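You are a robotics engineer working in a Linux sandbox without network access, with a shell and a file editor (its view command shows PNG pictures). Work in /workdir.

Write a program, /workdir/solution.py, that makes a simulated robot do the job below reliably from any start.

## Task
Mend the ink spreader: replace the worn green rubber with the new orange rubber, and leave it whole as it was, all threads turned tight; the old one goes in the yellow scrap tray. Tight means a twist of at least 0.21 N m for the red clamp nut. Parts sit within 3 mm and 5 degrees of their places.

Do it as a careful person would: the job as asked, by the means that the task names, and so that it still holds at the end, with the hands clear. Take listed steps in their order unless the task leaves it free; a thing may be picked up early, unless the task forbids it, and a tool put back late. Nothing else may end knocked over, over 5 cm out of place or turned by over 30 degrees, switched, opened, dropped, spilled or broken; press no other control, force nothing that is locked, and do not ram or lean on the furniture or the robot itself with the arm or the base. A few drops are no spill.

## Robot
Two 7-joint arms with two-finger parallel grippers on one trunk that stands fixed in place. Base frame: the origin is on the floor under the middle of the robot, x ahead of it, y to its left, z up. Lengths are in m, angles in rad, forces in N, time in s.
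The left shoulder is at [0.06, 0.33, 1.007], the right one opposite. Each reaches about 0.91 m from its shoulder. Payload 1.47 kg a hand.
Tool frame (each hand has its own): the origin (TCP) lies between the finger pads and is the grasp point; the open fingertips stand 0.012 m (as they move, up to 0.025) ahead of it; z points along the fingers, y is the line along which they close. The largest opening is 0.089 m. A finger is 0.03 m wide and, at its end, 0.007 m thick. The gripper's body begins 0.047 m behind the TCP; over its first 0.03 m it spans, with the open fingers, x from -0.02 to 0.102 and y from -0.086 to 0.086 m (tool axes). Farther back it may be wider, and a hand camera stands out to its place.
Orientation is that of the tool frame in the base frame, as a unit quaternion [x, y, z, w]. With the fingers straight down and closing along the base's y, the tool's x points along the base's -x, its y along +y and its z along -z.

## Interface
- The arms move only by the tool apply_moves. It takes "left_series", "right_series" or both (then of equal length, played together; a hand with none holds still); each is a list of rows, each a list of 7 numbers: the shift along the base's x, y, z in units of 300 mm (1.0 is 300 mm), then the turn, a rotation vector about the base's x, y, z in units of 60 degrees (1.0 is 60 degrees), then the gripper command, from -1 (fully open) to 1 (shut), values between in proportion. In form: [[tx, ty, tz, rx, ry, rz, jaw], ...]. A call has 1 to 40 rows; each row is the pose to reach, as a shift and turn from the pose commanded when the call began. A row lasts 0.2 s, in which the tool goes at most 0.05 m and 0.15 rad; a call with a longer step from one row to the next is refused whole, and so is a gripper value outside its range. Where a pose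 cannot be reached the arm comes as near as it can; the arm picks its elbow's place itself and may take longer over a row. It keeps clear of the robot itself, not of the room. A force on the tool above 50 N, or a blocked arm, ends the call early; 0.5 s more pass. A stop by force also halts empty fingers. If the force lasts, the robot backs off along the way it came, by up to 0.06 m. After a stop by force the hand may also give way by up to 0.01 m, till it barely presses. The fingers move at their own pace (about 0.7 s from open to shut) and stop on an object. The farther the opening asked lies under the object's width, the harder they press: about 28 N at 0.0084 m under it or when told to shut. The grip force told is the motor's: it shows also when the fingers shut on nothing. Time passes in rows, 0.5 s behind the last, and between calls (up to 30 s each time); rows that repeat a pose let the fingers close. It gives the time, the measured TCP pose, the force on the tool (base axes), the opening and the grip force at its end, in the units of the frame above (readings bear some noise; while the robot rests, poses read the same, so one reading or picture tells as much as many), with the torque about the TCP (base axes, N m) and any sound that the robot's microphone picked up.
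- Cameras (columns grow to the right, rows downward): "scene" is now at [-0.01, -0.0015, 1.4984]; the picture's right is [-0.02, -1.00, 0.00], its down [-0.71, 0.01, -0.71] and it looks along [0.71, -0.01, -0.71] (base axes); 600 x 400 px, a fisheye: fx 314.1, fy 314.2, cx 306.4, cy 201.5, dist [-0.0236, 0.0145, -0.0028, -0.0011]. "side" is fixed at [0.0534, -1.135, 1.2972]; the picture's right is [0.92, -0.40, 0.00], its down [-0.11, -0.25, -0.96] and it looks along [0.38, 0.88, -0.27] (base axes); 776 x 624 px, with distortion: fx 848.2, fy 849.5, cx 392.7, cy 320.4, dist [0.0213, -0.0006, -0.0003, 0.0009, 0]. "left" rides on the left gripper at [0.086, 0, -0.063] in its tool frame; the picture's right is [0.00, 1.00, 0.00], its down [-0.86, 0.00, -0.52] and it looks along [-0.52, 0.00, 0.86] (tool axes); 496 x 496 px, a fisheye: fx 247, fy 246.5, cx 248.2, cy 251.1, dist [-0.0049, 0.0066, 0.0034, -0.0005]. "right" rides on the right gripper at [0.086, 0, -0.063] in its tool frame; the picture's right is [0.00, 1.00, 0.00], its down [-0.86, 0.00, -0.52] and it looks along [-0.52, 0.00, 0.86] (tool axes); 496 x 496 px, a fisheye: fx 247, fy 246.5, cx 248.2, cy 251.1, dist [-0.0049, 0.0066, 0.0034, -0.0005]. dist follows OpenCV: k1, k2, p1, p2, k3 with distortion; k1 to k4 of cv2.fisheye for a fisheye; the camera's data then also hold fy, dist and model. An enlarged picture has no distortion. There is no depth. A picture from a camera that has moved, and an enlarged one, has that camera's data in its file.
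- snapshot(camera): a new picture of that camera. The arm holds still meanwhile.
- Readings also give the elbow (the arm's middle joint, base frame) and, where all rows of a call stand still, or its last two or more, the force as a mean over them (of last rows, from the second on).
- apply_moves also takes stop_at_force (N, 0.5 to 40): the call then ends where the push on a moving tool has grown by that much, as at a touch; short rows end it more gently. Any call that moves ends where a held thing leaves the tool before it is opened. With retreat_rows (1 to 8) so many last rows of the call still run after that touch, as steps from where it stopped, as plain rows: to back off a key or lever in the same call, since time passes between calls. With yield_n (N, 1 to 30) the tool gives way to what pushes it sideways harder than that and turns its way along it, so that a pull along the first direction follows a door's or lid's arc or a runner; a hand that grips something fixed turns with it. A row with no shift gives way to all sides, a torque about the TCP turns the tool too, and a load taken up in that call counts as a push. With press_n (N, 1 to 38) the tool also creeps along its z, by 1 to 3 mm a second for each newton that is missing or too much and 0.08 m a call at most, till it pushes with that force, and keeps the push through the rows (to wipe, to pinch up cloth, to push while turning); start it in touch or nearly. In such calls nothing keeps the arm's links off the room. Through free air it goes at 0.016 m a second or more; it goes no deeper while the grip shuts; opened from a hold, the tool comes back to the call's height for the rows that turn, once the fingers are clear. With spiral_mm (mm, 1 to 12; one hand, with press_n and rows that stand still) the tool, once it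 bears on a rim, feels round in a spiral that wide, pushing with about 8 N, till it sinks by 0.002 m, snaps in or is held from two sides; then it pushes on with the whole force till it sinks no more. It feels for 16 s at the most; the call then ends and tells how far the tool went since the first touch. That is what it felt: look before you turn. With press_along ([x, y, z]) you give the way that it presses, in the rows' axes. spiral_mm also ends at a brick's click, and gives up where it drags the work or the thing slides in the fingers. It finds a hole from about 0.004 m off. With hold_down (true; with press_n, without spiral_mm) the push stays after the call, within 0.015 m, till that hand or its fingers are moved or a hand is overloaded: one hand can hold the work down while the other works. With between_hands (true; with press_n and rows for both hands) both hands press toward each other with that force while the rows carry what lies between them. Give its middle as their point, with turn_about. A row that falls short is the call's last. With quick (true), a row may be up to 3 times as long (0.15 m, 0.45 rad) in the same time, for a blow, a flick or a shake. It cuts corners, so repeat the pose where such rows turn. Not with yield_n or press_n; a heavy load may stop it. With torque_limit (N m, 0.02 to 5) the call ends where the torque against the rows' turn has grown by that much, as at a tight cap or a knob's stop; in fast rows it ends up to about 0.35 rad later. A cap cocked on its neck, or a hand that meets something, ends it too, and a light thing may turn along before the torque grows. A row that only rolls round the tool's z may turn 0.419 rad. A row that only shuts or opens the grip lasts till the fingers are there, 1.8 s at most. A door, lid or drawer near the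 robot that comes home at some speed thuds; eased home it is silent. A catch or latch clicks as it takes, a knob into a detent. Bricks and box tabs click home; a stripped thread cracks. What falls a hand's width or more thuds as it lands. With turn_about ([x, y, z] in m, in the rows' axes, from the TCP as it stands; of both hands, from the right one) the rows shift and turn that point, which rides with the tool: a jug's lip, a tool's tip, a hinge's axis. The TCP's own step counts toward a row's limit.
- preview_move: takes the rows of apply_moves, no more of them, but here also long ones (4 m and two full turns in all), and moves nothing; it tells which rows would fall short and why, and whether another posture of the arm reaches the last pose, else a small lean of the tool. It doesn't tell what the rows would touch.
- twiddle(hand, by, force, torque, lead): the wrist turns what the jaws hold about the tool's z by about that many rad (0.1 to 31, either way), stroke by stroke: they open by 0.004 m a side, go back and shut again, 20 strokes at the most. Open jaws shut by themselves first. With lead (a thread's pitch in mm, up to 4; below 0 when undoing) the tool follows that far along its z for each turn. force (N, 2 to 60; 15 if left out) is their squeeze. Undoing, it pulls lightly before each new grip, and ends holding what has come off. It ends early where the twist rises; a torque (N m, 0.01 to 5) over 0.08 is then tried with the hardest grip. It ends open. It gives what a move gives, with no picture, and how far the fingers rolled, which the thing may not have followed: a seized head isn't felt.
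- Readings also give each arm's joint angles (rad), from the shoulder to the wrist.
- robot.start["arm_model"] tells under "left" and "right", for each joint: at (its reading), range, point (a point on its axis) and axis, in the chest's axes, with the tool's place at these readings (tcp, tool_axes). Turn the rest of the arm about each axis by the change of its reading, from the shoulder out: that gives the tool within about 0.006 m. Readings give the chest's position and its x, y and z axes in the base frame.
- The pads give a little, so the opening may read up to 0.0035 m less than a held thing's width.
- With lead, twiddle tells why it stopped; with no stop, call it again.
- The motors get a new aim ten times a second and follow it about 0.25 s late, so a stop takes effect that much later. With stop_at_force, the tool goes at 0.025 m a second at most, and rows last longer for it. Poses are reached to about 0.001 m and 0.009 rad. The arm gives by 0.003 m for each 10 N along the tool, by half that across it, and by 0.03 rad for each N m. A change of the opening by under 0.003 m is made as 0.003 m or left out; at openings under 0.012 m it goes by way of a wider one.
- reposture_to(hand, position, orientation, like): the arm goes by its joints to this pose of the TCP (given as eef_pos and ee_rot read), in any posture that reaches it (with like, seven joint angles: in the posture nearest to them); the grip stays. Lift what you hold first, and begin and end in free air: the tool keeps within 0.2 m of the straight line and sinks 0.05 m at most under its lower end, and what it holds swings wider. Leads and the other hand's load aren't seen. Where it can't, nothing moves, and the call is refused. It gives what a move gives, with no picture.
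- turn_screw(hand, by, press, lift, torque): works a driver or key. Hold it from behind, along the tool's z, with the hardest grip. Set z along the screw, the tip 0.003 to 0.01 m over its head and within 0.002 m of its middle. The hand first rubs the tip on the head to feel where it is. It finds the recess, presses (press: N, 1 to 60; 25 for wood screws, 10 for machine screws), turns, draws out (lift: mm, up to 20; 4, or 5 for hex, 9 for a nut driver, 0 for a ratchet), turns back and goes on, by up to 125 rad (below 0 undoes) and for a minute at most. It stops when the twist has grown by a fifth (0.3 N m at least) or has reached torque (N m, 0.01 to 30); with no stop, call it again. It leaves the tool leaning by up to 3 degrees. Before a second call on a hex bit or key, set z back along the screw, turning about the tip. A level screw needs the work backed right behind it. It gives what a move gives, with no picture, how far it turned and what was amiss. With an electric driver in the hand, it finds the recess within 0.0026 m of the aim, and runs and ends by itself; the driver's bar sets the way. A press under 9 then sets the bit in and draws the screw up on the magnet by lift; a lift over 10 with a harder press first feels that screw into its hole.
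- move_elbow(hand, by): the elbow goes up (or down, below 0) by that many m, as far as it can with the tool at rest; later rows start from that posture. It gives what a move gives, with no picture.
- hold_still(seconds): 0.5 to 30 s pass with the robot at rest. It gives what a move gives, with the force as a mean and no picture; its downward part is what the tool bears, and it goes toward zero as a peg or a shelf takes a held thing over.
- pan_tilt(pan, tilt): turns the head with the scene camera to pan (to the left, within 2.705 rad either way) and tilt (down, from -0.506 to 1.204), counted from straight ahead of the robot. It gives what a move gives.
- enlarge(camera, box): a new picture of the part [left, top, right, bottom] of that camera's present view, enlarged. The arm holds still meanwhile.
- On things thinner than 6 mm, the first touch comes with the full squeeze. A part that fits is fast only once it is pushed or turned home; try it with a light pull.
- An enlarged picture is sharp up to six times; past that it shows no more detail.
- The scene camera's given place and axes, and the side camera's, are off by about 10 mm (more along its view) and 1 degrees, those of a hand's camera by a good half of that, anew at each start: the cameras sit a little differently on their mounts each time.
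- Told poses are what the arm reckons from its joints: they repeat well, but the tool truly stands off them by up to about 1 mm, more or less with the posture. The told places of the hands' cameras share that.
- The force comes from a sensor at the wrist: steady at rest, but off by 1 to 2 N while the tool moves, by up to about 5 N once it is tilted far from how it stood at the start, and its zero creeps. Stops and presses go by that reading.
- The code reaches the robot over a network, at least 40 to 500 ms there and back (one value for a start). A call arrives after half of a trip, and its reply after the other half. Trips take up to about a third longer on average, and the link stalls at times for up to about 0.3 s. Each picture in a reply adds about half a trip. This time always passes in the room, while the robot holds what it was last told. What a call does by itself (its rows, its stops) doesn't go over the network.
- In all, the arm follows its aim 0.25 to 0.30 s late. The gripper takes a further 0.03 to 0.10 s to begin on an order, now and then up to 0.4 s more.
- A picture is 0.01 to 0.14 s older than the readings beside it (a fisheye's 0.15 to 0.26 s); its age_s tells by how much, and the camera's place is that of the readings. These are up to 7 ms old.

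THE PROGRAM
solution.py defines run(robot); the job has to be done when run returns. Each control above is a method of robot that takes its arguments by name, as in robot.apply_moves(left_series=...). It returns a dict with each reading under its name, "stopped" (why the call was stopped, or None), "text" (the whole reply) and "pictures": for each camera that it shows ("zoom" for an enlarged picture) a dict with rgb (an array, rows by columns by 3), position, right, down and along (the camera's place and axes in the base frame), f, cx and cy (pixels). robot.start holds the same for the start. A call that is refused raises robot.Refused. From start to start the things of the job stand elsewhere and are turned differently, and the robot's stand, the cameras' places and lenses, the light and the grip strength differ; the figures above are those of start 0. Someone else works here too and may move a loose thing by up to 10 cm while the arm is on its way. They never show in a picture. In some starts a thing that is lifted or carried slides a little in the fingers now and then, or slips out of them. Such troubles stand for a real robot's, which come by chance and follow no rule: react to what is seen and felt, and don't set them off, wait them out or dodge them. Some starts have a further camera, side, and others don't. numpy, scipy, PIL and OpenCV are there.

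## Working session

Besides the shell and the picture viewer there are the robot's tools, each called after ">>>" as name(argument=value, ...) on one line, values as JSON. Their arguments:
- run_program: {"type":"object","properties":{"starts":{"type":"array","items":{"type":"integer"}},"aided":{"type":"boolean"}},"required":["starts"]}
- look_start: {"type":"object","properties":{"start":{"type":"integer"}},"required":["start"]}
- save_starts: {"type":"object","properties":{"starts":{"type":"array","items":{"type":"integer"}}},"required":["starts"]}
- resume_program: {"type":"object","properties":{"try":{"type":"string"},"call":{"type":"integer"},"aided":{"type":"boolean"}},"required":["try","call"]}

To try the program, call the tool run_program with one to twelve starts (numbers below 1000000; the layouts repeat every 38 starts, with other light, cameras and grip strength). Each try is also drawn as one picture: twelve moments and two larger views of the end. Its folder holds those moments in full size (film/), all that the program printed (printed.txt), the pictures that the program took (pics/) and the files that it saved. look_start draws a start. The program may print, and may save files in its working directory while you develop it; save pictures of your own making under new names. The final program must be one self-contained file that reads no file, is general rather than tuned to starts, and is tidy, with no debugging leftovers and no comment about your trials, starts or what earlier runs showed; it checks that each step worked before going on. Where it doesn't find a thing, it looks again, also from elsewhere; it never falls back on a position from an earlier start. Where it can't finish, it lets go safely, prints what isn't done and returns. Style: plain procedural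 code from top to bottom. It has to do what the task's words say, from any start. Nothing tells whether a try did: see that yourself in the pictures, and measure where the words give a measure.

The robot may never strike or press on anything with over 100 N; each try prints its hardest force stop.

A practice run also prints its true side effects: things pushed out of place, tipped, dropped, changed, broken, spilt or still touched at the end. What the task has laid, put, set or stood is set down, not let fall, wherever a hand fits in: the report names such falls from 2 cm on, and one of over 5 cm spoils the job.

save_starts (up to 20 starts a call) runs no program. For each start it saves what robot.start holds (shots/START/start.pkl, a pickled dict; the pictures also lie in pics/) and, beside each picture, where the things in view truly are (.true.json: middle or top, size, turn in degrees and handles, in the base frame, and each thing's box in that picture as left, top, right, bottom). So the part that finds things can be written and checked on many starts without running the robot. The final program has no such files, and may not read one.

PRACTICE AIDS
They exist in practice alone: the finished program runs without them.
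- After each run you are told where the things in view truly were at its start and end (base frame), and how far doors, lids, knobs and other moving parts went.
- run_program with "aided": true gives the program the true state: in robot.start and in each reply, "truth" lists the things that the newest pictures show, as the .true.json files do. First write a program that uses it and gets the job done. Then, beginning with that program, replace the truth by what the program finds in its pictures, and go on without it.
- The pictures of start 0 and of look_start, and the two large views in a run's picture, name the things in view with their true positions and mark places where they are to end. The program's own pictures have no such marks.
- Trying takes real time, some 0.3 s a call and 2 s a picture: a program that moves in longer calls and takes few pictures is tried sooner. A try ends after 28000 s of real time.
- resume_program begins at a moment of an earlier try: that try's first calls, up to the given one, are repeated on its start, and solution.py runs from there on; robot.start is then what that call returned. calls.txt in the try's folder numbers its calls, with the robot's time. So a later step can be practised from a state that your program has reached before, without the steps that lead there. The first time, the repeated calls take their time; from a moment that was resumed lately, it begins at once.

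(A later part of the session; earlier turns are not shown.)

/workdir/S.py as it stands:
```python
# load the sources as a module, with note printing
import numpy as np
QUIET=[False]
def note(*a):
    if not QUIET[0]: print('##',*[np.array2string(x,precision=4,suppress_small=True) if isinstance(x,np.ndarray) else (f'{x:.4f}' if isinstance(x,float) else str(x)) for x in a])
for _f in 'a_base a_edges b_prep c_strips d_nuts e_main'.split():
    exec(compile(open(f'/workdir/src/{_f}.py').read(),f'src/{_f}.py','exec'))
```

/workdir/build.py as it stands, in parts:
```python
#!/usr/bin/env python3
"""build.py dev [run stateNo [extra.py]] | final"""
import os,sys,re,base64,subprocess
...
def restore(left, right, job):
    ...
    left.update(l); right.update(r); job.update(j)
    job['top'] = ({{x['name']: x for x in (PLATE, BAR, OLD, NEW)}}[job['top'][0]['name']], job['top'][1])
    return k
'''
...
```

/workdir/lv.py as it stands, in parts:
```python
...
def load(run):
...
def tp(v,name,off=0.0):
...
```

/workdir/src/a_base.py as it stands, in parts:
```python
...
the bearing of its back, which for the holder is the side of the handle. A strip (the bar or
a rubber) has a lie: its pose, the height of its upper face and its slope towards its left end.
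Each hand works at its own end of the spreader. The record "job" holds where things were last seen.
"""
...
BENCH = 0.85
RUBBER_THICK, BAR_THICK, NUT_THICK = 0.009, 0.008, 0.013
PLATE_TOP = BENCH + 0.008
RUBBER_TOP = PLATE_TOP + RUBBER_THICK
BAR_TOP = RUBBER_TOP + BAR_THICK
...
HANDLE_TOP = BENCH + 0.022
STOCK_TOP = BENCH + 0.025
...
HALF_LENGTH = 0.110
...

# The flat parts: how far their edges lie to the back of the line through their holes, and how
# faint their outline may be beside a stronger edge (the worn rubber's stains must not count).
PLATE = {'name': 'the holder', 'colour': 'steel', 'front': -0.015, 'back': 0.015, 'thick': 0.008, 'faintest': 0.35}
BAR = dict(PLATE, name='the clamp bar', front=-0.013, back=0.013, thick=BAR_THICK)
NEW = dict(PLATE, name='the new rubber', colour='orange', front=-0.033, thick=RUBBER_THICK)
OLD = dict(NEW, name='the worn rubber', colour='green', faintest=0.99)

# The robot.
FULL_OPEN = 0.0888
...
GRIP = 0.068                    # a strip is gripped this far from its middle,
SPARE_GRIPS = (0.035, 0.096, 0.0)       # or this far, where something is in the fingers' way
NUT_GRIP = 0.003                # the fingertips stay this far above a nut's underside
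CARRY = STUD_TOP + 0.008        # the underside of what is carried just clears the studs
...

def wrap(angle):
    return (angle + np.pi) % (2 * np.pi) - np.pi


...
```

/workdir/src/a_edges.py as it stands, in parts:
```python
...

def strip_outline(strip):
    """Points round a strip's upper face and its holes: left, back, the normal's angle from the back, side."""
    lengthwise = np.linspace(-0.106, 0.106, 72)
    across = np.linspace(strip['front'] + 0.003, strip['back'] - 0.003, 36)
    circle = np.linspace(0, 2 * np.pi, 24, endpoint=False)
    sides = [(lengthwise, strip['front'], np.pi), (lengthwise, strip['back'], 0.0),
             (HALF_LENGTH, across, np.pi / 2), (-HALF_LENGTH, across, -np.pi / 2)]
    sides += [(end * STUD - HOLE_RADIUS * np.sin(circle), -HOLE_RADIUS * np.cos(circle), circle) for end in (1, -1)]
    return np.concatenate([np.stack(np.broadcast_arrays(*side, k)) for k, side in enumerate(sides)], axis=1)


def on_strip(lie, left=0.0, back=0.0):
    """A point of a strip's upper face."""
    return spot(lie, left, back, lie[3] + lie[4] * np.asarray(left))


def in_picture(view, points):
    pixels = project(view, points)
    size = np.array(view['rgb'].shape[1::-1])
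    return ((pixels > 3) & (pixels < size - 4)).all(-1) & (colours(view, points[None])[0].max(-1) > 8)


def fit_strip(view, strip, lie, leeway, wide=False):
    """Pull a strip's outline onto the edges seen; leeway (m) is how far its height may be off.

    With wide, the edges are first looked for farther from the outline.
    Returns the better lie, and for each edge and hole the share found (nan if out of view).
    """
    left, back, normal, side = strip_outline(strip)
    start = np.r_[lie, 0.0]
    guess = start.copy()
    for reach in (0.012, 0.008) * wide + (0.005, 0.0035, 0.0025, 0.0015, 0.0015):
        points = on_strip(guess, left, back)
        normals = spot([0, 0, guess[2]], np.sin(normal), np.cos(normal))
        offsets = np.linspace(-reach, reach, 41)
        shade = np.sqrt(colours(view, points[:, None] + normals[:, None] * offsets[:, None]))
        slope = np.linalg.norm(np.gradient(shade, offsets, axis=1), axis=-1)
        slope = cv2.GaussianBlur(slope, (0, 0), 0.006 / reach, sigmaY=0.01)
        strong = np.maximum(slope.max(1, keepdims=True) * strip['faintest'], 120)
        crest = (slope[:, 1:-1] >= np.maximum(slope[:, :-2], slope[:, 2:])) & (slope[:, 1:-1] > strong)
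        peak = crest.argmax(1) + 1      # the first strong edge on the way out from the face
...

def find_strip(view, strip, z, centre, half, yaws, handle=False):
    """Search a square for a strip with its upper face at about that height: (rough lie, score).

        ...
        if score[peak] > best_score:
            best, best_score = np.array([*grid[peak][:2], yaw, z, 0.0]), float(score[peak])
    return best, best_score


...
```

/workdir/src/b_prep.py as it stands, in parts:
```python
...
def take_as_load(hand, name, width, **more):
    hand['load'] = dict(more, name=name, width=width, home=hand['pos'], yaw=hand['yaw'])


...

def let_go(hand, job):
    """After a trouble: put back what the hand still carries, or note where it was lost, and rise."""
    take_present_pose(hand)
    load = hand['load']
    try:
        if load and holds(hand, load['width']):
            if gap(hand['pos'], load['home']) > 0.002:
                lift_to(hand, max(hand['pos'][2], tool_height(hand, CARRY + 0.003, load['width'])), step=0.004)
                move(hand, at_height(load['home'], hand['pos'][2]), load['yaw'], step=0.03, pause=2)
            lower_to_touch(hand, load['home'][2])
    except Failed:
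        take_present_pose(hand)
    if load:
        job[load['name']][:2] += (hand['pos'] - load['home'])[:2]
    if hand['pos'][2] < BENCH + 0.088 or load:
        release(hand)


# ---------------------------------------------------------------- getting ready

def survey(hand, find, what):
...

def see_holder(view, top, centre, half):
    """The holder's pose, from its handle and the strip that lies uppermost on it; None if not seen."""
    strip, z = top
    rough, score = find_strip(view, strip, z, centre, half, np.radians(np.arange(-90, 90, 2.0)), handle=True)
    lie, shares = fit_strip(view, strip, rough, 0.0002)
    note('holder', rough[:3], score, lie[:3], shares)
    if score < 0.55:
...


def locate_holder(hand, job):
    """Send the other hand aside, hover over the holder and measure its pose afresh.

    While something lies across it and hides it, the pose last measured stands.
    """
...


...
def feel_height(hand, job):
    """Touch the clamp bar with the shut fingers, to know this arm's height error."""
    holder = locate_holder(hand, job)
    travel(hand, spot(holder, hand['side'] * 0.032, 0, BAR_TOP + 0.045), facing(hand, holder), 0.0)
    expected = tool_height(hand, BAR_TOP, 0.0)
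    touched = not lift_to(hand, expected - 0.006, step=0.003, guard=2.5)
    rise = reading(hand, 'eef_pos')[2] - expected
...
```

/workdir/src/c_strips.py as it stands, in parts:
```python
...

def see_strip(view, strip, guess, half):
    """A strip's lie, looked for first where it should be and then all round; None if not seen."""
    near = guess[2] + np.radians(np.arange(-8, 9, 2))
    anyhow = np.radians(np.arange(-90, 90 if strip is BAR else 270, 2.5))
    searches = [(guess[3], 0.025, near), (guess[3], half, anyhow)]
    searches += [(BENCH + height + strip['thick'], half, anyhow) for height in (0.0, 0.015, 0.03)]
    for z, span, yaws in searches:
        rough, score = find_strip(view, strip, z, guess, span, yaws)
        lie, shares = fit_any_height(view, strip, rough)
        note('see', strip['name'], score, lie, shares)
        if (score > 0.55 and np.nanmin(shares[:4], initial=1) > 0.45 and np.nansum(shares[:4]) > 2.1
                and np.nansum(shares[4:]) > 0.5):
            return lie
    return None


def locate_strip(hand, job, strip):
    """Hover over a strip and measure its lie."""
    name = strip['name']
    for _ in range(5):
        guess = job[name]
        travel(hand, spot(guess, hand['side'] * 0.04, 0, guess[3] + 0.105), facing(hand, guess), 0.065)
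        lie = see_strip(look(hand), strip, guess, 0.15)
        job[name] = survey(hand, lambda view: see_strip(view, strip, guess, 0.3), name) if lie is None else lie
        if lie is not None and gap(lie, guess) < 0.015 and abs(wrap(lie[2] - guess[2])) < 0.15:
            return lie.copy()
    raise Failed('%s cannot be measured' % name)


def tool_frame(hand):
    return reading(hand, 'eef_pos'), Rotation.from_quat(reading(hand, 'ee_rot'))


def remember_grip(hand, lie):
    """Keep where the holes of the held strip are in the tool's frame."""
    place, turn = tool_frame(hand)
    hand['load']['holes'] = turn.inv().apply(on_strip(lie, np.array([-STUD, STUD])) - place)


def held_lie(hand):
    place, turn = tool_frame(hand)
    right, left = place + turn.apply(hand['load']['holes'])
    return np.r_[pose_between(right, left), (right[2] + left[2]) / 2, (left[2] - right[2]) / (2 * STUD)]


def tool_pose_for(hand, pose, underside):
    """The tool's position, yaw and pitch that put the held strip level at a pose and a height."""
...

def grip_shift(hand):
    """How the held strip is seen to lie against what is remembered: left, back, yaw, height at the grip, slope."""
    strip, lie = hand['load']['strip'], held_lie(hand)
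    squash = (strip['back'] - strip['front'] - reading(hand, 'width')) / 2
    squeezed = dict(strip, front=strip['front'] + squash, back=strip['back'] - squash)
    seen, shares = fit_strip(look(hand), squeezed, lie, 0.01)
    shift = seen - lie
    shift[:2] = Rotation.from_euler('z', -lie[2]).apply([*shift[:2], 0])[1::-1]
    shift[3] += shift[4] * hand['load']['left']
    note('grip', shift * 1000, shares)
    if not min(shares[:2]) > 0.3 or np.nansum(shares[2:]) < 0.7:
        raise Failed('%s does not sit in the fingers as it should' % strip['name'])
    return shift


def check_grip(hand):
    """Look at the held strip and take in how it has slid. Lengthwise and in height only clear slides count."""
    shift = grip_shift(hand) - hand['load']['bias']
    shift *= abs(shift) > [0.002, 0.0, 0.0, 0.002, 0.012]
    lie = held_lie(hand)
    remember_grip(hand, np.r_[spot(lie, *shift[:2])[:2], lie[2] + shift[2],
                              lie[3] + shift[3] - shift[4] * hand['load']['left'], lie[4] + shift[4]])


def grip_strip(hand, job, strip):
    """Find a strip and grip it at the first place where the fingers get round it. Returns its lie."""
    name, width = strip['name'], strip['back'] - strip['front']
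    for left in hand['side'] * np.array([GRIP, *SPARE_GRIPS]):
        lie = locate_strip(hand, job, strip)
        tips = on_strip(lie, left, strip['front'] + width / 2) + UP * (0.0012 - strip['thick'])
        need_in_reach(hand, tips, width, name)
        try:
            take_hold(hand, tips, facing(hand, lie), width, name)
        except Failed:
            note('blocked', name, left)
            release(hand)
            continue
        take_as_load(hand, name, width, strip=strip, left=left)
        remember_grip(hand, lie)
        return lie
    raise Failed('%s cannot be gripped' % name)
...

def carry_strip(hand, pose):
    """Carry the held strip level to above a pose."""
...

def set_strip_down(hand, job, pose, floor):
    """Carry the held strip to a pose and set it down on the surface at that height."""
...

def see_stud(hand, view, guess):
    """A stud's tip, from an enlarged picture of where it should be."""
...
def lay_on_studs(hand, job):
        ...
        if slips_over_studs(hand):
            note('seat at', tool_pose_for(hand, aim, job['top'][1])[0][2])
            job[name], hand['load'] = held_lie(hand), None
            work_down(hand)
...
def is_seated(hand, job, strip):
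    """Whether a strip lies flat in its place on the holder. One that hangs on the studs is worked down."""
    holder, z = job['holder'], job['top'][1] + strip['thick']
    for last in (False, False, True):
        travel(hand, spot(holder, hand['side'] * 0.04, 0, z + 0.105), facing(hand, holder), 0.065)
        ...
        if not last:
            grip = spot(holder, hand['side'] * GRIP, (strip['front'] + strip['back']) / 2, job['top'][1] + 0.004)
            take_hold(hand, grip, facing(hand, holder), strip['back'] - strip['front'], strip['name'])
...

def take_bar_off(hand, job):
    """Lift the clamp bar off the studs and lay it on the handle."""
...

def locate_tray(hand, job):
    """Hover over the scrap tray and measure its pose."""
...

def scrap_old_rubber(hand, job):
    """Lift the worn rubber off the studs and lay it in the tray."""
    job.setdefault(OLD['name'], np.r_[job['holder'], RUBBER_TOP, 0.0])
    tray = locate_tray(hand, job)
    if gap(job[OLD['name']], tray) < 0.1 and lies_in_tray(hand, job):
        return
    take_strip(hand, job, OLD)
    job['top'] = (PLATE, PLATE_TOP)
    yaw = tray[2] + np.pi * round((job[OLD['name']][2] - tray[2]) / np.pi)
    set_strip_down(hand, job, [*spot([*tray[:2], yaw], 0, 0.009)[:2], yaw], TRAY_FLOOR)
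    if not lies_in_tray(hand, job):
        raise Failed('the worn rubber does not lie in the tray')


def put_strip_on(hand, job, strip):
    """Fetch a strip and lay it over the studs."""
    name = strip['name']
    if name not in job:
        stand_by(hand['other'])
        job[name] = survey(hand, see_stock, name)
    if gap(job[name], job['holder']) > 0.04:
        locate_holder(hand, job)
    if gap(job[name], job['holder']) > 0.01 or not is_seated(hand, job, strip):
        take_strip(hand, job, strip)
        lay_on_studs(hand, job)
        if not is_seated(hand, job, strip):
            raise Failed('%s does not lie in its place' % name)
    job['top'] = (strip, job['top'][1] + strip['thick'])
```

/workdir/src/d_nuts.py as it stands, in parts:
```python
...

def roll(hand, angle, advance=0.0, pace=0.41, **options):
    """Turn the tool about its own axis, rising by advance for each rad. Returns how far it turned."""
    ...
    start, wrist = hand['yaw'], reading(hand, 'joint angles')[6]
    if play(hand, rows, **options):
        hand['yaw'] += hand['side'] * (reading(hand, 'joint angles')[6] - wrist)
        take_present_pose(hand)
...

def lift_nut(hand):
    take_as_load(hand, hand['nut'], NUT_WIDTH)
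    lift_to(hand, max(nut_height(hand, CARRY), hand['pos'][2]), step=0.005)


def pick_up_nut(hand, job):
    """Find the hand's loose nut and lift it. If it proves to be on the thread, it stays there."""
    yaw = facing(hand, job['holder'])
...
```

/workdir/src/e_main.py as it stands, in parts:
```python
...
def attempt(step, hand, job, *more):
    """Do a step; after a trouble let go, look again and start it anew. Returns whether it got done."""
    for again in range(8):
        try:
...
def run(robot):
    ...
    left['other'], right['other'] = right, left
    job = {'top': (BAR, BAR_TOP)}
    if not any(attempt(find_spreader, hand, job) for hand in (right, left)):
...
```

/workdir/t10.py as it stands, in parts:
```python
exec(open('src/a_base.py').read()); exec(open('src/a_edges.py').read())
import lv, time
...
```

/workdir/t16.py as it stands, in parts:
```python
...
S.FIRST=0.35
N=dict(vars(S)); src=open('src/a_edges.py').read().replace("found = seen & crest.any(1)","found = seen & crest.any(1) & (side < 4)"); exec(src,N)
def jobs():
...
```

```bash
cd /workdir && python3 - <<'EOF'
def sub(p, pairs):
    s=open(p).read()
    for a,b in pairs:
        assert s.count(a)==1,(p,a,s.count(a))
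        s=s.replace(a,b)
    open(p,'w').write(s)
sub('src/a_base.py',[
("""a rubber) has a lie: its pose, the height of its upper face and its slope towards its left end.
""","""a rubber) has a lie: its pose, the height of its upper face, and its slopes to the left and to the back.
"""),
("""PLATE = {'name': 'the holder', 'colour': 'steel', 'front': -0.015, 'back': 0.015, 'thick': 0.008, 'faintest': 0.35}
""","""PLATE = {'name': 'the holder', 'colour': 'steel', 'front': -0.015, 'back': 0.015, 'thick': 0.008,
         'holes': (STUD, -STUD), 'faintest': 0.35}
"""),
("""def wrap(angle):""","""def level(pose, z):
    \"\"\"The lie of a strip that lies level at a pose, its upper face at height z.\"\"\"
    return np.r_[pose[:3], z, 0.0, 0.0]


def wrap(angle):"""),
])
s=open('src/a_edges.py').read()
a=s.index('def strip_outline'); b=s.index('def find_strip')
s=s[:a]+'''def strip_outline(strip):
    """Points round a strip's upper face and its holes: left, back, the normal's angle from the back, side."""
    lengthwise = np.linspace(-0.106, 0.106, 72)
    across = np.linspace(strip['front'] + 0.003, strip['back'] - 0.003, 36)
    circle = np.linspace(0, 2 * np.pi, 24, endpoint=False)
    sides = [(lengthwise, strip['front'], np.pi), (lengthwise, strip['back'], 0.0),
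             (HALF_LENGTH, across, np.pi / 2), (-HALF_LENGTH, across, -np.pi / 2)]
    sides += [(hole - HOLE_RADIUS * np.sin(circle), -HOLE_RADIUS * np.cos(circle), circle) for hole in strip['holes']]
    return np.concatenate([np.stack(np.broadcast_arrays(*side, k)) for k, side in enumerate(sides)], axis=1)


def on_edge(strip):
    """The shape that a strip has while it stands on a long edge."""
    return dict(strip, front=-strip['thick'] / 2, back=strip['thick'] / 2, thick=strip['back'] - strip['front'], holes=())


def on_strip(lie, left=0.0, back=0.0):
    """A point of a strip's upper face."""
    return spot(lie, left, back * np.cos(lie[5]), lie[3] + lie[4] * np.asarray(left) + back * np.sin(lie[5]))


def in_picture(view, points):
    pixels = project(view, points)
    size = np.array(view['rgb'].shape[1::-1])
    return ((pixels > 3) & (pixels < size - 4)).all(-1) & (colours(view, points[None])[0].max(-1) > 8)


def fit_strip(view, strip, lie, leeway=0.0002, lean=0.001, wide=False):
    """Pull a strip's outline onto the edges seen.

    Its height may be off by leeway (m) and its slope to the back by lean (rad). With wide, the edges
    are first looked for farther from the outline.
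    Returns the better lie, and for each edge and hole the share found (nan if out of view).
    """
    left, back, normal, side = strip_outline(strip)
    start = np.r_[lie, 0.0]
    guess = start.copy()
    for reach in (0.012, 0.008) * wide + (0.005, 0.0035, 0.0025, 0.0015, 0.0015):
        points = on_strip(guess, left, back)
        normals = spot([0, 0, guess[2]], np.sin(normal), np.cos(normal))
        offsets = np.linspace(-reach, reach, 41)
        shade = np.sqrt(colours(view, points[:, None] + normals[:, None] * offsets[:, None]))
        slope = np.linalg.norm(np.gradient(shade, offsets, axis=1), axis=-1)
        slope = cv2.GaussianBlur(slope, (0, 0), 0.006 / reach, sigmaY=0.01)
        strong = np.maximum(slope.max(1, keepdims=True) * strip['faintest'], 120)
        crest = (slope[:, 1:-1] >= np.maximum(slope[:, :-2], slope[:, 2:])) & (slope[:, 1:-1] > strong)
        peak = crest.argmax(1) + 1      # the first strong edge on the way out from the face
        seen = in_picture(view, points)
        found = seen & crest.any(1)
        edge = project(view, points + normals * offsets[peak][:, None])
        tangent = project(view, points + np.cross(normals, UP) * 0.001) - project(view, points)
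        outward = tangent[:, ::-1] * [1, -1] / np.linalg.norm(tangent, axis=1, keepdims=True)

        def misfit(guess):
            """The last unknown is how many pixels a bright part spreads in the picture."""
            pixels = project(view, on_strip(guess, left, back))
            errors = (((pixels - edge) * outward).sum(1) + guess[6]) * found
            return np.r_[errors, (guess - start)[3:] / [leeway, leeway * 10, lean, 0.3]]

        fit = least_squares(misfit, guess, x_scale=[0.001] * 5 + [0.01, 1], loss='soft_l1', f_scale=0.3)
        guess = fit.x
    good = found & (abs(fit.fun[:-4]) < 1.0)
    return guess[:6], np.array([good[side == k].mean() if seen[side == k].mean() > 0.4 else np.nan
                                for k in np.unique(side)])


def fit_any_way(view, strip, rough):
    """Fit a strip level at its rough height, or else where a clearly other height or slope fits better."""
    fits = [fit_strip(view, strip, rough), fit_strip(view, strip, rough, 0.01, wide=True)]
    if strip['holes'] and max(np.nanmin(shares, initial=1) for _, shares in fits) < 0.9:
        fits += [fit_strip(view, strip, rough + [0, 0, 0, rise, 0, lean], 0.01, 0.5, wide=True)
                 for rise in (0.0, 0.01) for lean in (-0.4, 0.0, 0.4)]
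    other = [(lie, shares) for lie, shares in fits[1:2] if (abs(lie - rough)[3:5] > [0.0025, 0.02]).any()]
    other += [(lie, shares) for lie, shares in fits[2:] if abs(lie[5]) > ASKEW]
    return max(fits[:1] + other, key=lambda fit: np.nansum(fit[1][:4]))


'''+s[b:]
s=s.replace("np.array([*grid[peak][:2], yaw, z, 0.0])","level([*grid[peak][:2], yaw], z)")
open('src/a_edges.py','w').write(s)
sub('src/a_base.py',[("NUT_GRIP = 0.003 ","ASKEW = 0.08                    # rad; a strip that leans more is laid flat before it is used\nNUT_GRIP = 0.003 ")])
EOF
cat > t32.py <<'EOF'
from lv import *
import S,re,sys,time
from S import *
from multiprocessing import Pool
NM={'bar':('clamp bar',BAR,0),'old':('worn green rubber',OLD,0.009),'new':('new orange rubber',NEW,0.009)}
N={'the clamp bar':'bar','the worn rubber':'old','the new rubber':'new'}
def cases(pattern):
    out=[]
    for f in sorted(glob.glob(pattern)):
        run=f.split('/')[1]; L=open(f).read().split('\n'); gains={}; G=[]
        for i,l in enumerate(L):
            m=re.search(r'snaps look<look<locate_strip pic(\d+)',l)
            if m:
                nx=[x for x in L[i+1:i+4] if x.startswith('## see')]
                if nx: out.append((run,int(m.group(1)),N[re.match(r'## see (the \w+ \w+)',nx[0]).group(1)]))
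    return out
_c={}
def view(run,k):
    if run not in _c: _c.clear(); _c[run]=load(run)
    v=_c[run][k]; return v
def truth(v,key):
    name,strip,off=NM[key]; t=[t for t in v['truth'] if t['name']==name]
    return t[0] if t else None
def one(c):
    run,k,key=c; v=view(run,k); t=truth(v,key); name,strip,off=NM[key]
    if not t: return None
    p,z=tp(v,name,off)
    if gap(p,v['tool_place'])>0.12: return None
    res=[]
    for zz in (z+strip['thick']/2, z+strip['thick']/2+0.008, z+strip['thick']/2-0.008)[:3 if t['tilt']>3 else 1]:
        t0=time.time()
        rough,score=find_strip(v,strip,zz,p,0.04,p[2]+np.radians(np.arange(-8,9,2)))
        lie,sh=fit_any_way(v,strip,rough)
        mid=on_strip(lie,0,-off); 
        res.append((round(score,2),round(np.nanmean(sh[:4]),2),round(np.nanmin(sh[:4]),2),round(gap(mid,t['centre'])*1000,1),round((mid[2]-strip['thick']/2-z)*1000,1),round(np.degrees(np.hypot(*lie[4:6]))),round(time.time()-t0,1)))
    return c,t['tilt'],res
if __name__=='__main__':
    cs=cases(sys.argv[1]); print(len(cs))
    with Pool(4) as P: rs=[r for r in P.map(one,cs,chunksize=6) if r]
    last=None
    for c,tilt,res in rs:
        if tilt<=3 and res[0][5]<3 and res[0][3]<2.5 and abs(res[0][4])<2.5: continue
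        if last==(c[0],c[2],tilt): continue
        last=(c[0],c[2],tilt); print(c,tilt,*[tuple(map(float,r)) for r in res])
    print(len(rs), 'level ok', sum(t<=3 for _,t,_ in rs))
EOF
nproc; time python3 t32.py 'runs/026_*/log.txt'
```

```text
2
245
('026_start801', 62, 'bar') 90 (0.46, 0.67, 0.47, 16.2, -4.3, 30.0, 1.7) (0.44, 0.73, 0.57, 19.1, 15.3, 61.0, 1.6) (0.47, 0.62, 0.31, 27.3, -8.3, 0.0, 1.7)
('026_start802', 41, 'old') 6 (0.73, 0.97, 0.89, 1.6, -0.3, 6.0, 1.2) (0.65, 0.74, 0.39, 7.5, 11.1, 18.0, 1.3) (0.73, 0.97, 0.89, 1.6, -0.3, 6.0, 1.1)
('026_start803', 38, 'old') 8 (0.63, 0.95, 0.85, 2.5, -1.5, 8.0, 1.3) (0.57, 0.7, 0.42, 4.1, 6.2, 9.0, 1.3) (0.68, 0.95, 0.85, 2.6, -1.5, 8.0, 1.1)
('026_start803', 68, 'new') 15 (0.75, 0.84, 0.72, 0.7, 0.4, 12.0, 1.2) (0.62, 0.82, 0.69, 0.7, 0.4, 12.0, 1.2) (0.74, 0.82, 0.72, 0.6, 0.4, 11.0, 1.1)
('026_start803', 86, 'new') 41 (0.55, 0.78, 0.53, 2.9, -0.8, 43.0, 1.4) (0.6, 0.77, 0.56, 2.8, 0.1, 43.0, 1.4) (0.53, 0.78, 0.58, 13.9, -7.9, 0.0, 1.2)
('026_start803', 108, 'new') 59 (0.36, 0.66, 0.28, 5.6, 6.7, 22.0, 1.3) (0.38, 0.68, 0.33, 5.4, 4.0, 20.0, 1.2) (0.42, 0.73, 0.44, 12.4, 18.7, 60.0, 1.4)
('026_start804', 41, 'old') 12 (0.58, 0.87, 0.65, 1.1, -2.0, 11.0, 1.2) (0.55, 0.66, 0.31, 4.6, 2.9, 0.0, 1.1) (0.67, 0.87, 0.69, 1.1, -2.0, 11.0, 1.1)
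('026_start805', 38, 'old') 7 (0.64, 0.87, 0.75, 1.7, -1.2, 8.0, 1.2) (0.6, 0.69, 0.49, 2.6, 9.3, 2.0, 1.0) (0.65, 0.89, 0.79, 1.7, -1.5, 8.0, 1.1)
('026_start805', 60, 'new') 25 (0.66, 0.91, 0.69, 1.3, -2.0, 23.0, 1.2) (0.59, 0.82, 0.64, 13.7, 15.1, 31.0, 1.4) (0.74, 0.91, 0.78, 1.4, -2.0, 23.0, 1.1)
('026_start805', 62, 'new') 24 (0.72, 0.89, 0.61, 0.8, -1.4, 21.0, 1.4) (0.65, 0.89, 0.61, 0.8, -1.4, 21.0, 1.5) (0.79, 0.9, 0.64, 0.8, -1.5, 21.0, 1.2)
('026_start805', 69, 'new') 23 (0.74, 0.71, 0.42, 0.4, -6.5, 3.0, 1.3) (0.63, 0.87, 0.64, 1.1, -1.2, 22.0, 1.5) (0.8, 0.74, 0.44, 0.4, -6.2, 3.0, 1.2)
('026_start805', 78, 'new') 24 (0.74, 0.88, 0.64, 1.5, -0.6, 23.0, 1.2) (0.62, 0.88, 0.64, 1.5, -0.7, 23.0, 1.4) (0.81, 0.88, 0.67, 1.5, -0.6, 23.0, 1.1)
('026_start805', 86, 'new') 14 (0.81, 0.89, 0.81, 0.7, -0.7, 13.0, 1.0) (0.66, 0.92, 0.72, 1.2, 4.4, 15.0, 1.0) (0.82, 0.9, 0.83, 0.7, -0.7, 13.0, 1.0)
('026_start807', 38, 'old') 10 (0.59, 0.95, 0.86, 2.6, -1.3, 11.0, 1.3) (0.55, 0.78, 0.58, 13.7, 12.4, 31.0, 1.3) (0.65, 0.96, 0.88, 2.7, -1.4, 11.0, 1.2)
('026_start807', 42, 'old') 7 (0.67, 0.61, 0.08, 12.7, -0.0, 0.0, 1.4) (0.62, 0.76, 0.5, 5.9, 13.1, 28.0, 1.1) (0.7, 0.94, 0.83, 1.7, -1.3, 7.0, 1.1)
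('026_start808', 40, 'old') 10 (0.68, 0.87, 0.81, 1.2, -0.3, 10.0, 1.2) (0.66, 0.76, 0.49, 6.1, 12.1, 14.0, 1.3) (0.68, 0.88, 0.82, 1.2, -0.2, 10.0, 1.1)
('026_start809', 54, 'new') 7 (0.74, 0.98, 0.94, 2.2, -1.9, 8.0, 1.4) (0.74, 0.93, 0.92, 7.4, 7.1, 6.0, 1.4) (0.84, 0.98, 0.96, 2.0, -2.4, 7.0, 0.8)
('026_start809', 68, 'bar') 90 (0.43, 0.8, 0.6, 10.6, 2.2, 0.0, 1.6) (0.46, 0.78, 0.54, 8.9, 12.1, 1.0, 1.5) (0.45, 0.77, 0.53, 13.8, -8.0, 0.0, 1.5)
('026_start810', 46, 'new') 6 (0.8, 1.0, 0.99, 0.4, -0.3, 5.0, 0.2) (0.77, 1.0, 0.99, 0.4, -0.3, 5.0, 0.2) (0.77, 1.0, 0.99, 0.3, -0.6, 6.0, 0.3)
160 level ok 100
real	1m39.994s
user	3m8.718s
sys	0m5.376s
```

```bash
cd /workdir && cat > t33.py <<'EOF'
from lv import *
from S import *
import re
for run,k in (('026_start801',62),('026_start809',68),('026_start802',59),('026_start806',69),('026_start803',68)):
    v=load(run)[k]; p,z=tp(v,'clamp bar'); print(run,p.round(4),z)
    for zz in (0.876,0.885,0.893,0.898):
        rough,score=find_strip(v,on_edge(BAR),zz,p,0.15,np.radians(np.arange(-90,90,2.5)))
        lie,sh=fit_any_way(v,on_edge(BAR),rough)
        print('  ',zz,round(score,2),lie.round(4),sh.round(2))
EOF
python3 t33.py
```

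```text
026_start801 [0.606  0.056  0.0175] 0.88
   0.876 0.82 [ 4.673e-01  2.380e-02 -5.000e-03  8.697e-01 -1.000e-04 -0.000e+00] [0.71 0.81 0.83 1.  ]
   0.885 0.8 [ 0.4786  0.0225 -0.0049  0.885   0.     -0.    ] [0.94 0.97 1.    nan]
   0.893 0.79 [ 4.847e-01  3.610e-02 -4.400e-03  8.931e-01  1.000e-04  0.000e+00] [1. 1. 1. 1.]
   0.898 0.79 [ 4.885e-01  3.880e-02 -4.200e-03  8.982e-01  3.000e-04  0.000e+00] [1.   1.   0.69 1.  ]
026_start809 [ 0.602  -0.074   0.0349] 0.88
   0.876 0.82 [ 0.603  -0.0801  0.0398  0.876  -0.      0.    ] [0.97 0.99 0.   1.  ]
   0.885 0.77 [ 6.021e-01 -6.590e-02  3.920e-02  8.851e-01  2.000e-04 -0.000e+00] [1.   1.   1.   0.42]
   0.893 0.85 [ 6.021e-01 -7.320e-02  3.920e-02  8.929e-01 -2.000e-04  0.000e+00] [1. 1. 1. 1.]
   0.898 0.81 [ 0.6016 -0.0708  0.0415  0.9049  0.0526 -0.    ] [0.92 0.96 1.   1.  ]
026_start802 [ 0.612  -0.114  -0.1571] 0.876
   0.876 0.77 [ 0.6233 -0.1158 -0.1579  0.876   0.      0.    ] [0.11 0.85 0.03 1.  ]
   0.885 0.7 [ 5.361e-01 -1.314e-01 -1.672e-01  8.852e-01  5.000e-04 -0.000e+00] [0.83 0.4  0.   1.  ]
   0.893 0.69 [ 6.111e-01 -1.309e-01 -1.597e-01  8.930e-01 -3.000e-04  0.000e+00] [0.18 0.96 0.47 0.67]
   0.898 0.69 [ 0.7425 -0.0715  0.7485  0.8713  0.3468 -0.    ] [0.57 0.71 1.   1.  ]
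026_start806 [ 0.581  -0.086   0.0349] 0.871
   0.876 0.68 [ 0.4805  0.0142 -0.3632  0.8136  0.649   0.    ] [0.47 0.49 0.83 0.58]
   0.885 0.63 [0.5936 0.1274 0.1371 0.8389 0.5224 0.    ] [0.53 0.51 0.06 1.  ]
   0.893 0.67 [ 0.604  -0.0689  0.1005  0.8072  1.283  -0.    ] [0.33 0.38 0.36 1.  ]
   0.898 0.63 [ 0.6103 -0.0505  0.1546  0.7189  2.027  -0.    ] [0.4  0.6  0.89 0.61]
026_start803 [ 0.575  -0.068  -0.2094] 0.876
   0.876 0.77 [ 5.843e-01 -7.060e-02 -1.923e-01  8.786e-01  7.000e-04 -0.000e+00] [0.4  1.   0.22 1.  ]
   0.885 0.77 [ 0.5863 -0.0933 -0.1768  0.8508  0.1418  0.    ] [0.32 0.56 1.   0.75]
   0.893 0.74 [ 5.807e-01 -8.330e-02 -1.925e-01  8.926e-01 -3.000e-04 -0.000e+00] [0.49 0.94 0.28 1.  ]
   0.898 0.71 [ 0.5985  0.0019 -0.1724  0.898  -0.      0.    ] [0.49 0.28 0.   0.69]
```

```bash
cd /workdir && cat > sub.py <<'EOF'
def sub(p, pairs):
    s=open(p).read()
    for a,b in pairs:
        assert s.count(a)==1,(p,a,s.count(a))
        s=s.replace(a,b)
    open(p,'w').write(s)
def between(p, a, b, new):
    s=open(p).read(); i=s.index(a); j=s.index(b,i) if b else len(s)
    open(p,'w').write(s[:i]+new+s[j:])
EOF
python3 - <<'EOF'
from sub import *
between('src/a_base.py','# The flat parts:','# The robot.','''# The flat parts: how far their edges lie to the back of the line through their holes, the height of
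# their underside in the spreader, and how faint their outline may be beside a stronger edge (the
# worn rubber's stains must not count).
PLATE = {'name': 'the holder', 'colour': 'steel', 'front': -0.015, 'back': 0.015, 'holes': (STUD, -STUD),
         'thick': PLATE_TOP - BENCH, 'seat': BENCH, 'faintest': 0.35}
BAR = dict(PLATE, name='the clamp bar', front=-0.013, back=0.013, thick=BAR_THICK, seat=RUBBER_TOP)
NEW = dict(PLATE, name='the new rubber', colour='orange', front=-0.033, thick=RUBBER_THICK, seat=PLATE_TOP)
OLD = dict(NEW, name='the worn rubber', colour='green', faintest=0.99)

''')
sub('src/a_base.py',[("SPARE_GRIPS = (0.035, 0.096, 0.0)       # or this far","SPARE_GRIPS = (0.035, 0.096, -0.096)    # or this far")])
sub('src/b_prep.py',[
("""    hand['load'] = dict(more, name=name, width=width, home=hand['pos'], yaw=hand['yaw'])
""","""    \"\"\"The load's "rest" is the tool's position, yaw and pitch for laying it down after a trouble.\"\"\"
    taken = (hand['pos'], hand['yaw'], 0.0)
    hand['load'] = dict(more, name=name, width=width, taken=taken, rest=taken)
"""),
("""def see_holder(view, top, centre, half):""","""def see_holder(view, strip, centre, half):"""),
("""    strip, z = top
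    rough, score = find_strip(view, strip, z, centre, half, np.radians(np.arange(-90, 90, 2.0)), handle=True)
    lie, shares = fit_strip(view, strip, rough, 0.0002)
""","""    yaws = np.radians(np.arange(-90, 90, 2.0))
    rough, score = find_strip(view, strip, strip['seat'] + strip['thick'], centre, half, yaws, handle=True)
    lie, shares = fit_strip(view, strip, rough)
"""),
])
between('src/b_prep.py','def let_go(','# ---------------------------------------------------------------- getting ready','''def let_go(hand, job):
    """After a trouble: lay down what the hand still carries, note where it is left, and rise."""
    take_present_pose(hand)
    load = hand['load']
    try:
        if load and holds(hand, load['width']):
            pos, yaw, pitch = load['rest']
            if gap(hand['pos'], pos) > 0.002:
                lift_to(hand, max(hand['pos'][2], tool_height(hand, CARRY + 0.003, load['width'])), step=0.004)
                move(hand, at_height(pos, hand['pos'][2]), yaw, pitch, step=0.03, pause=2)
            lower_to_touch(hand, pos[2])
    except Failed:
        take_present_pose(hand)
    if load:
        job[load['name']][:2] += (hand['pos'] - load['taken'][0])[:2]
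    if hand['pos'][2] < BENCH + 0.088 or load:
        release(hand)


''')
between('src/c_strips.py','def see_strip(','def tool_frame(','''def see_strip(view, strip, guess, half):
    """A strip's lie, looked for first where it should be and then all round; None if not seen."""
    near = guess[2] + np.radians(np.arange(-8, 9, 2))
    anyhow = np.radians(np.arange(-90, 90 if strip is BAR else 270, 2.5))
    searches = [(guess[3], 0.025, near), (guess[3], half, anyhow)]
    searches += [(BENCH + height + strip['thick'], half, anyhow) for height in (0.0, 0.015, 0.03)]
    best, best_share = None, 0.76
    for z, span, yaws in searches:
        rough, score = find_strip(view, strip, z, guess, span, yaws)
        if score < (0.69 if strip is BAR else 0.55):    # the bench has steel edges of its own
            continue
        lie, shares = fit_any_way(view, strip, rough)
        note('see', strip['name'], score, lie, shares)
        if np.nansum(shares[:4]) > 2.1 and np.nansum(shares[4:]) > 0.5 and np.nanmean(shares[:4]) > best_share:
            best, best_share = lie, np.nanmean(shares[:4])
        if best_share > 0.88:
            break
    return best


def see_on_edge(view, strip, holder):
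    """The lie of a strip that has landed on its edge beside the studs; None if there is none."""
    shape = on_edge(strip)
    yaws = holder[2] + np.radians(np.arange(-10, 11, 2))
    rough, score = find_strip(view, shape, strip['seat'] + shape['thick'], holder, 0.04, yaws)
    lie, shares = fit_strip(view, shape, rough)
    note('on edge', score, lie, shares)
    return lie if score > 0.6 and shares[:2].min() > 0.6 else None


def draw_aside(hand, job, point):
    """Press the shut fingertips on a point of a strip and draw it away from the studs. One on edge falls over."""
    backward = spot([0, 0, job['holder'][2]], 0, 1)
    away = backward * np.sign((point - spot(job['holder'])) @ backward)
    travel(hand, point + UP * 0.045, facing(hand, job['holder']), 0.0)
    if not lift_to(hand, tool_height(hand, point[2] - 0.005, 0.0), step=0.003, guard=2.5):
        play(hand, [row(away * 0.002 * k, np.zeros(3), 0.0) for k in range(1, 13)], press_n=4)
        take_present_pose(hand)
    release(hand)


def locate_strip(hand, job, strip):
    """Hover over a strip and measure its lie."""
    name = strip['name']
    for _ in range(5):
        guess = job[name]
        travel(hand, spot(guess, hand['side'] * 0.04, 0, guess[3] + 0.105), facing(hand, guess), 0.065)
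        view = look(hand)
        lie = see_strip(view, strip, guess, 0.15)
        if lie is not None:
            job[name] = lie
            if gap(lie, guess) < 0.015 and abs(wrap(lie[2] - guess[2])) < 0.15:
                return lie.copy()
            continue
        upright = see_on_edge(view, strip, job['holder'])
        if upright is None:
            job[name] = survey(hand, lambda view: see_strip(view, strip, guess, 0.3), name)
        else:
            draw_aside(hand, job, on_strip(upright))
    raise Failed('%s cannot be measured' % name)


''')
between('src/c_strips.py','def held_lie(','def tool_pose_for(','''def held_lie(hand):
    place, turn = tool_frame(hand)
    right, left = place + turn.apply(hand['load']['holes'])
    return np.r_[pose_between(right, left), (right[2] + left[2]) / 2, (left[2] - right[2]) / (2 * STUD), 0.0]


''')
between('src/c_strips.py','def grip_shift(','def carry_strip(','''def grip_shift(hand):
    """How the held strip is seen to lie against what is remembered; None if it is not seen to sit square.

    The shift is: to the left, to the back, the yaw, the height at the grip, and the two slopes.
    """
    strip, lie = hand['load']['strip'], held_lie(hand)
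    squash = (strip['back'] - strip['front'] - reading(hand, 'width')) / 2
    squeezed = dict(strip, front=strip['front'] + squash, back=strip['back'] - squash)
    seen, shares = fit_strip(look(hand), squeezed, lie, 0.01)
    shift = seen - lie
    shift[:2] = Rotation.from_euler('z', -lie[2]).apply([*shift[:2], 0])[1::-1]
    shift[3] += shift[4] * hand['load']['left']
    note('grip', shift * 1000, shares)
    return shift if shares[:2].min() > 0.3 and np.nansum(shares[2:]) > 0.7 else None


def check_grip(hand):
    """Look at the held strip and take in how it has slid. Lengthwise and in height only clear slides count."""
    shift, load = grip_shift(hand), hand['load']
    if shift is None:
        raise Failed('%s does not sit square in the fingers' % load['name'])
    shift -= load['bias']
    shift *= abs(shift) > [0.002, 0.0, 0.0, 0.002, 0.012, 0.0]
    shift[3] -= shift[4] * load['left']
    lie = held_lie(hand)
    remember_grip(hand, np.r_[spot(lie, *shift[:2])[:2], lie[2:] + shift[2:]])


def grip_strip(hand, job, strip):
    """Find a strip and grip it at the first place where the fingers get round it. Returns its lie."""
    name, width = strip['name'], strip['back'] - strip['front']
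    middle = strip['front'] + width / 2
    for left in hand['side'] * np.array([GRIP, *SPARE_GRIPS]):
        lie = locate_strip(hand, job, strip)
        lower_edge = abs(np.sin(lie[5])) * (width / 2 - 0.008)
        tips = on_strip(lie, left, middle) + UP * (0.0012 - strip['thick'] - lower_edge)
        need_in_reach(hand, tips, width, name)
        try:
            take_hold(hand, tips, facing(hand, lie), width, name)
        except Failed:
            note('blocked', name, left)
            release(hand)
            continue
        take_as_load(hand, name, width, strip=strip, left=left)
        remember_grip(hand, lie)
        return lie
    draw_aside(hand, job, on_strip(locate_strip(hand, job, strip), 0, middle))
    raise Failed('the fingers did not get round %s' % name)


def take_strip(hand, job, strip, rest_pose, floor):
    """Grip a strip and lift it to carrying height. After a trouble it is laid at rest_pose, on that floor."""
    lie = grip_strip(hand, job, strip)
    load, start = hand['load'], hand['pos'][2]
    first_shift, most = grip_shift(hand), np.array([0.0013, 0.0, 0.0, 0.001, 0.006, 0.0])
    load['bias'] = 0.0 if first_shift is None else np.clip(first_shift, -most, most)
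    corners = on_strip(lie, np.array([-HALF_LENGTH, HALF_LENGTH]), np.array([[strip['front']], [strip['back']]]))
    for height in (0.007, max(CARRY - corners[..., 2].min() + strip['thick'], 0.01)):
        lift_to(hand, start + height, step=0.004)
        if pull(hand) > 3.2:
            raise Failed('%s sticks' % strip['name'])
    load['rest'] = tool_pose_for(hand, rest_pose, floor)
    if abs(lie[5]) > ASKEW:
        raise Failed('%s lay askew' % strip['name'])
    check_grip(hand)
    carry_strip(hand, lie)


''')
between('src/c_strips.py','def set_strip_down(','def see_stud(','''def move_strip(hand, job, strip, pose, floor):
    """Take a strip off the holder, carry it to a pose and set it down on the surface at that height."""
    take_strip(hand, job, strip, pose, floor)
    carry_strip(hand, pose)
    check_grip(hand)
    carry_strip(hand, pose)
    above = lower_to_touch(hand, tool_pose_for(hand, pose, floor)[0][2])
    job[strip['name']] = held_lie(hand)
    release(hand)
    if abs(above) > 0.004:
        raise Failed('%s came to rest on something else' % strip['name'])


''')
sub('src/c_strips.py',[
("""            note('seat at', tool_pose_for(hand, aim, job['top'][1])[0][2])
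""",""),
("""    holder, z = job['holder'], job['top'][1] + strip['thick']
""","""    holder, z = job['holder'], strip['seat'] + strip['thick']
"""),
("lie, shares = fit_any_height(view, strip, rough)\n        note('laid', (lie - np.r_[holder, z, 0])","lie, shares = fit_any_way(view, strip, rough)\n        note('laid', (lie - level(holder, z))"),
("/ 2, job['top'][1] + 0.004)","/ 2, strip['seat'] + 0.004)"),
])
between('src/c_strips.py','def take_bar_off(','def locate_tray(','''def on_handle(job):
    """The pose and the floor's height for the clamp bar while it waits on the handle."""
    return np.r_[spot(job['holder'], 0, PARK_BACK)[:2], job['holder'][2]], HANDLE_TOP


def take_bar_off(hand, job):
    """Lift the clamp bar off the studs and lay it on the handle."""
    if BAR['name'] not in job:
        job[BAR['name']] = level(locate_holder(hand, job), BAR_TOP)
    move_strip(hand, job, BAR, *on_handle(job))
    job['top'] = OLD


''')
between('src/c_strips.py','def scrap_old_rubber(',None,'''def scrap_old_rubber(hand, job):
    """Lift the worn rubber off the studs and lay it in the tray."""
    job.setdefault(OLD['name'], level(job['holder'], RUBBER_TOP))
    tray = locate_tray(hand, job)
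    if gap(job[OLD['name']], tray) > 0.1 or not lies_in_tray(hand, job):
        yaw = tray[2] + np.pi * round((job[OLD['name']][2] - tray[2]) / np.pi)
        move_strip(hand, job, OLD, [*spot([*tray[:2], yaw], 0, 0.009)[:2], yaw], TRAY_FLOOR)
        if not lies_in_tray(hand, job):
            raise Failed('the worn rubber does not lie in the tray')
    job['top'] = PLATE


def put_strip_on(hand, job, strip):
    """Fetch the new rubber or the bar and lay it over the studs."""
    name = strip['name']
    if name not in job:
        stand_by(hand['other'])
        job[name] = survey(hand, see_stock, name)
        job['stock'] = locate_strip(hand, job, strip)[:3], STOCK_TOP - RUBBER_THICK
    if gap(job[name], job['holder']) > 0.04:
        locate_holder(hand, job)
    if gap(job[name], job['holder']) > 0.01 or not is_seated(hand, job, strip):
        take_strip(hand, job, strip, *(job['stock'] if strip is NEW else on_handle(job)))
        lay_on_studs(hand, job)
        if not is_seated(hand, job, strip):
            raise Failed('%s does not lie in its place' % name)
    job['top'] = strip
''')
sub('src/d_nuts.py',[
("""def lift_nut(hand):
    take_as_load(hand, hand['nut'], NUT_WIDTH)
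""","""def lift_nut(hand, job):
    \"\"\"Lift the gripped nut to carrying height. Its place of rest is on the bench beside the handle.\"\"\"
    take_as_load(hand, hand['nut'], NUT_WIDTH)
    park = spot(job['holder'], hand['side'] * PARK_LEFT, PARK_BACK, nut_height(hand, BENCH))
    hand['load']['rest'] = (park, facing(hand, job['holder']), 0.0)
"""),
("""    else:
        lift_nut(hand)
""","""    else:
        lift_nut(hand, job)
"""),
("""            lift_nut(hand)
    park = spot(holder, hand['side'] * PARK_LEFT, PARK_BACK, BENCH + NUT_THICK)
    roll(hand, facing(hand, holder) - hand['yaw'])
    travel(hand, at_height(park, hand['pos'][2]), hand['yaw'])
    above = lower_to_touch(hand, nut_height(hand, BENCH))
    job[hand['nut']] = park
""","""            lift_nut(hand, job)
    park, yaw, _ = hand['load']['rest']
    roll(hand, yaw - hand['yaw'])
    travel(hand, at_height(park, hand['pos'][2]), yaw)
    above = lower_to_touch(hand, park[2])
    job[hand['nut']] = at_height(park, BENCH + NUT_THICK)
"""),
("""    holder = locate_holder(hand, job)
    if hand['undone'] is None:
        pick_up_nut(hand, job)
    else:""","""    locate_holder(hand, job)
    if hand['undone'] is None:
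        pick_up_nut(hand, job)
    else:"""),
("def roll(hand, angle, advance=0.0, pace=0.41, **options):","def roll(hand, angle, advance=0.0, pace=0.41):"),
("    if play(hand, rows, **options):\n        hand['yaw'] += hand['side']","    if play(hand, rows):\n        hand['yaw'] += hand['side']"),
])
sub('src/e_main.py',[("{'top': (BAR, BAR_TOP)}","{'top': BAR}"),("range(8)","range(10)")])
sub('build.py',[("""    job['top'] = ({{x['name']: x for x in (PLATE, BAR, OLD, NEW)}}[job['top'][0]['name']], job['top'][1])
""","""    top = job['top'][0] if isinstance(job['top'], tuple) else job['top']
    job['top'] = {{x['name']: x for x in (PLATE, BAR, OLD, NEW)}}[top['name']]
    for x in (BAR, OLD, NEW):
        if x['name'] in job: job[x['name']] = np.r_[job[x['name']][:5], 0.0]
    for h in (left, right): h.setdefault('gains', np.ones(3))
""")])
EOF
grep -n "job\['top'\]\|'home'\|load\['yaw'\]" src/[a-e]_*.py; grep STEP runs/026_start801/log.txt runs/026_start802/log.txt runs/026_start803/log.txt runs/026_start805/log.txt | grep -E 'new rubber|bar on'; grep -A1 '## FUZZ' runs/026_start80{1,2,3,5}/log.txt | cut -c1-90
```

```text
src/b_prep.py:132:        seen = see_holder(look(hand), job['top'], guess, 0.13)
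src/b_prep.py:135:                job['holder'] = survey(hand, lambda view: see_holder(view, job['top'], guess, 0.2), 'the holder')
src/b_prep.py:218:    job.setdefault('home', goal.copy())
src/c_strips.py:278:    job['top'] = OLD
src/c_strips.py:311:    job['top'] = PLATE
src/c_strips.py:328:    job['top'] = strip
src/e_main.py:7:    if gap(holder, job['home']) > 0.012 or abs(holder[2] - job['home'][2]) > 0.12:
src/e_main.py:8:        slide_spreader(hand, job, job['home'])
runs/026_start801/log.txt:## STEP put the new rubber on 230 395.0000
runs/026_start801/log.txt:## STEP put the clamp bar on 273 457.6000
runs/026_start802/log.txt:## STEP put the new rubber on 261 403.9000
runs/026_start803/log.txt:## STEP put the new rubber on 265 429.2000
runs/026_start805/log.txt:## STEP put the new rubber on 277 508.9000
runs/026_start801/log.txt:## FUZZ drop the clamp bar 0.9289
runs/026_start801/log.txt-295 apply carry_strip<lay_on_studs<put_strip_on l t=483.9 p=[0.5
--
runs/026_start802/log.txt:## FUZZ drop the clamp bar 0.9573
runs/026_start802/log.txt-185 apply carry_strip<set_strip_down<take_bar_off r t=310.4 p=[0
--
runs/026_start802/log.txt:## FUZZ drop the worn rubber 0.8892
runs/026_start802/log.txt-227 apply carry_strip<set_strip_down<scrap_old_rubber r t=364.5 
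--
runs/026_start802/log.txt:## FUZZ drop the new rubber 0.2085
runs/026_start802/log.txt-286 apply carry_strip<lay_on_studs<put_strip_on l t=439.5 p=[0.5
--
runs/026_start803/log.txt:## FUZZ drop the worn rubber 0.7248
runs/026_start803/log.txt-209 apply carry_strip<set_strip_down<scrap_old_rubber r t=354.7 
--
runs/026_start803/log.txt:## FUZZ drop the worn rubber 0.4211
runs/026_start803/log.txt-231 apply take_strip<scrap_old_rubber r t=386.9 p=[0.5464, -0.33
--
runs/026_start803/log.txt:## FUZZ drop the new rubber 0.2695
runs/026_start803/log.txt-290 apply carry_strip<lay_on_studs<put_strip_on l t=466.8 p=[0.5
--
runs/026_start805/log.txt:## FUZZ drop the worn rubber 0.7127
runs/026_start805/log.txt-208 apply carry_strip<set_strip_down<scrap_old_rubber r t=403.8 
--
runs/026_start805/log.txt:## FUZZ drop the worn rubber 0.1203
runs/026_start805/log.txt-243 apply carry_strip<set_strip_down<scrap_old_rubber r t=458.8 
--
runs/026_start805/log.txt:## FUZZ drop the new rubber 0.5665
runs/026_start805/log.txt-296 apply carry_strip<locate_studs<lay_on_studs l t=548.0 p=[0.5
--
runs/026_start805/log.txt:## FUZZ drop the new rubber 0.4579
runs/026_start805/log.txt-397 apply carry_strip<lay_on_studs<put_strip_on l t=732.5 p=[0.5
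```

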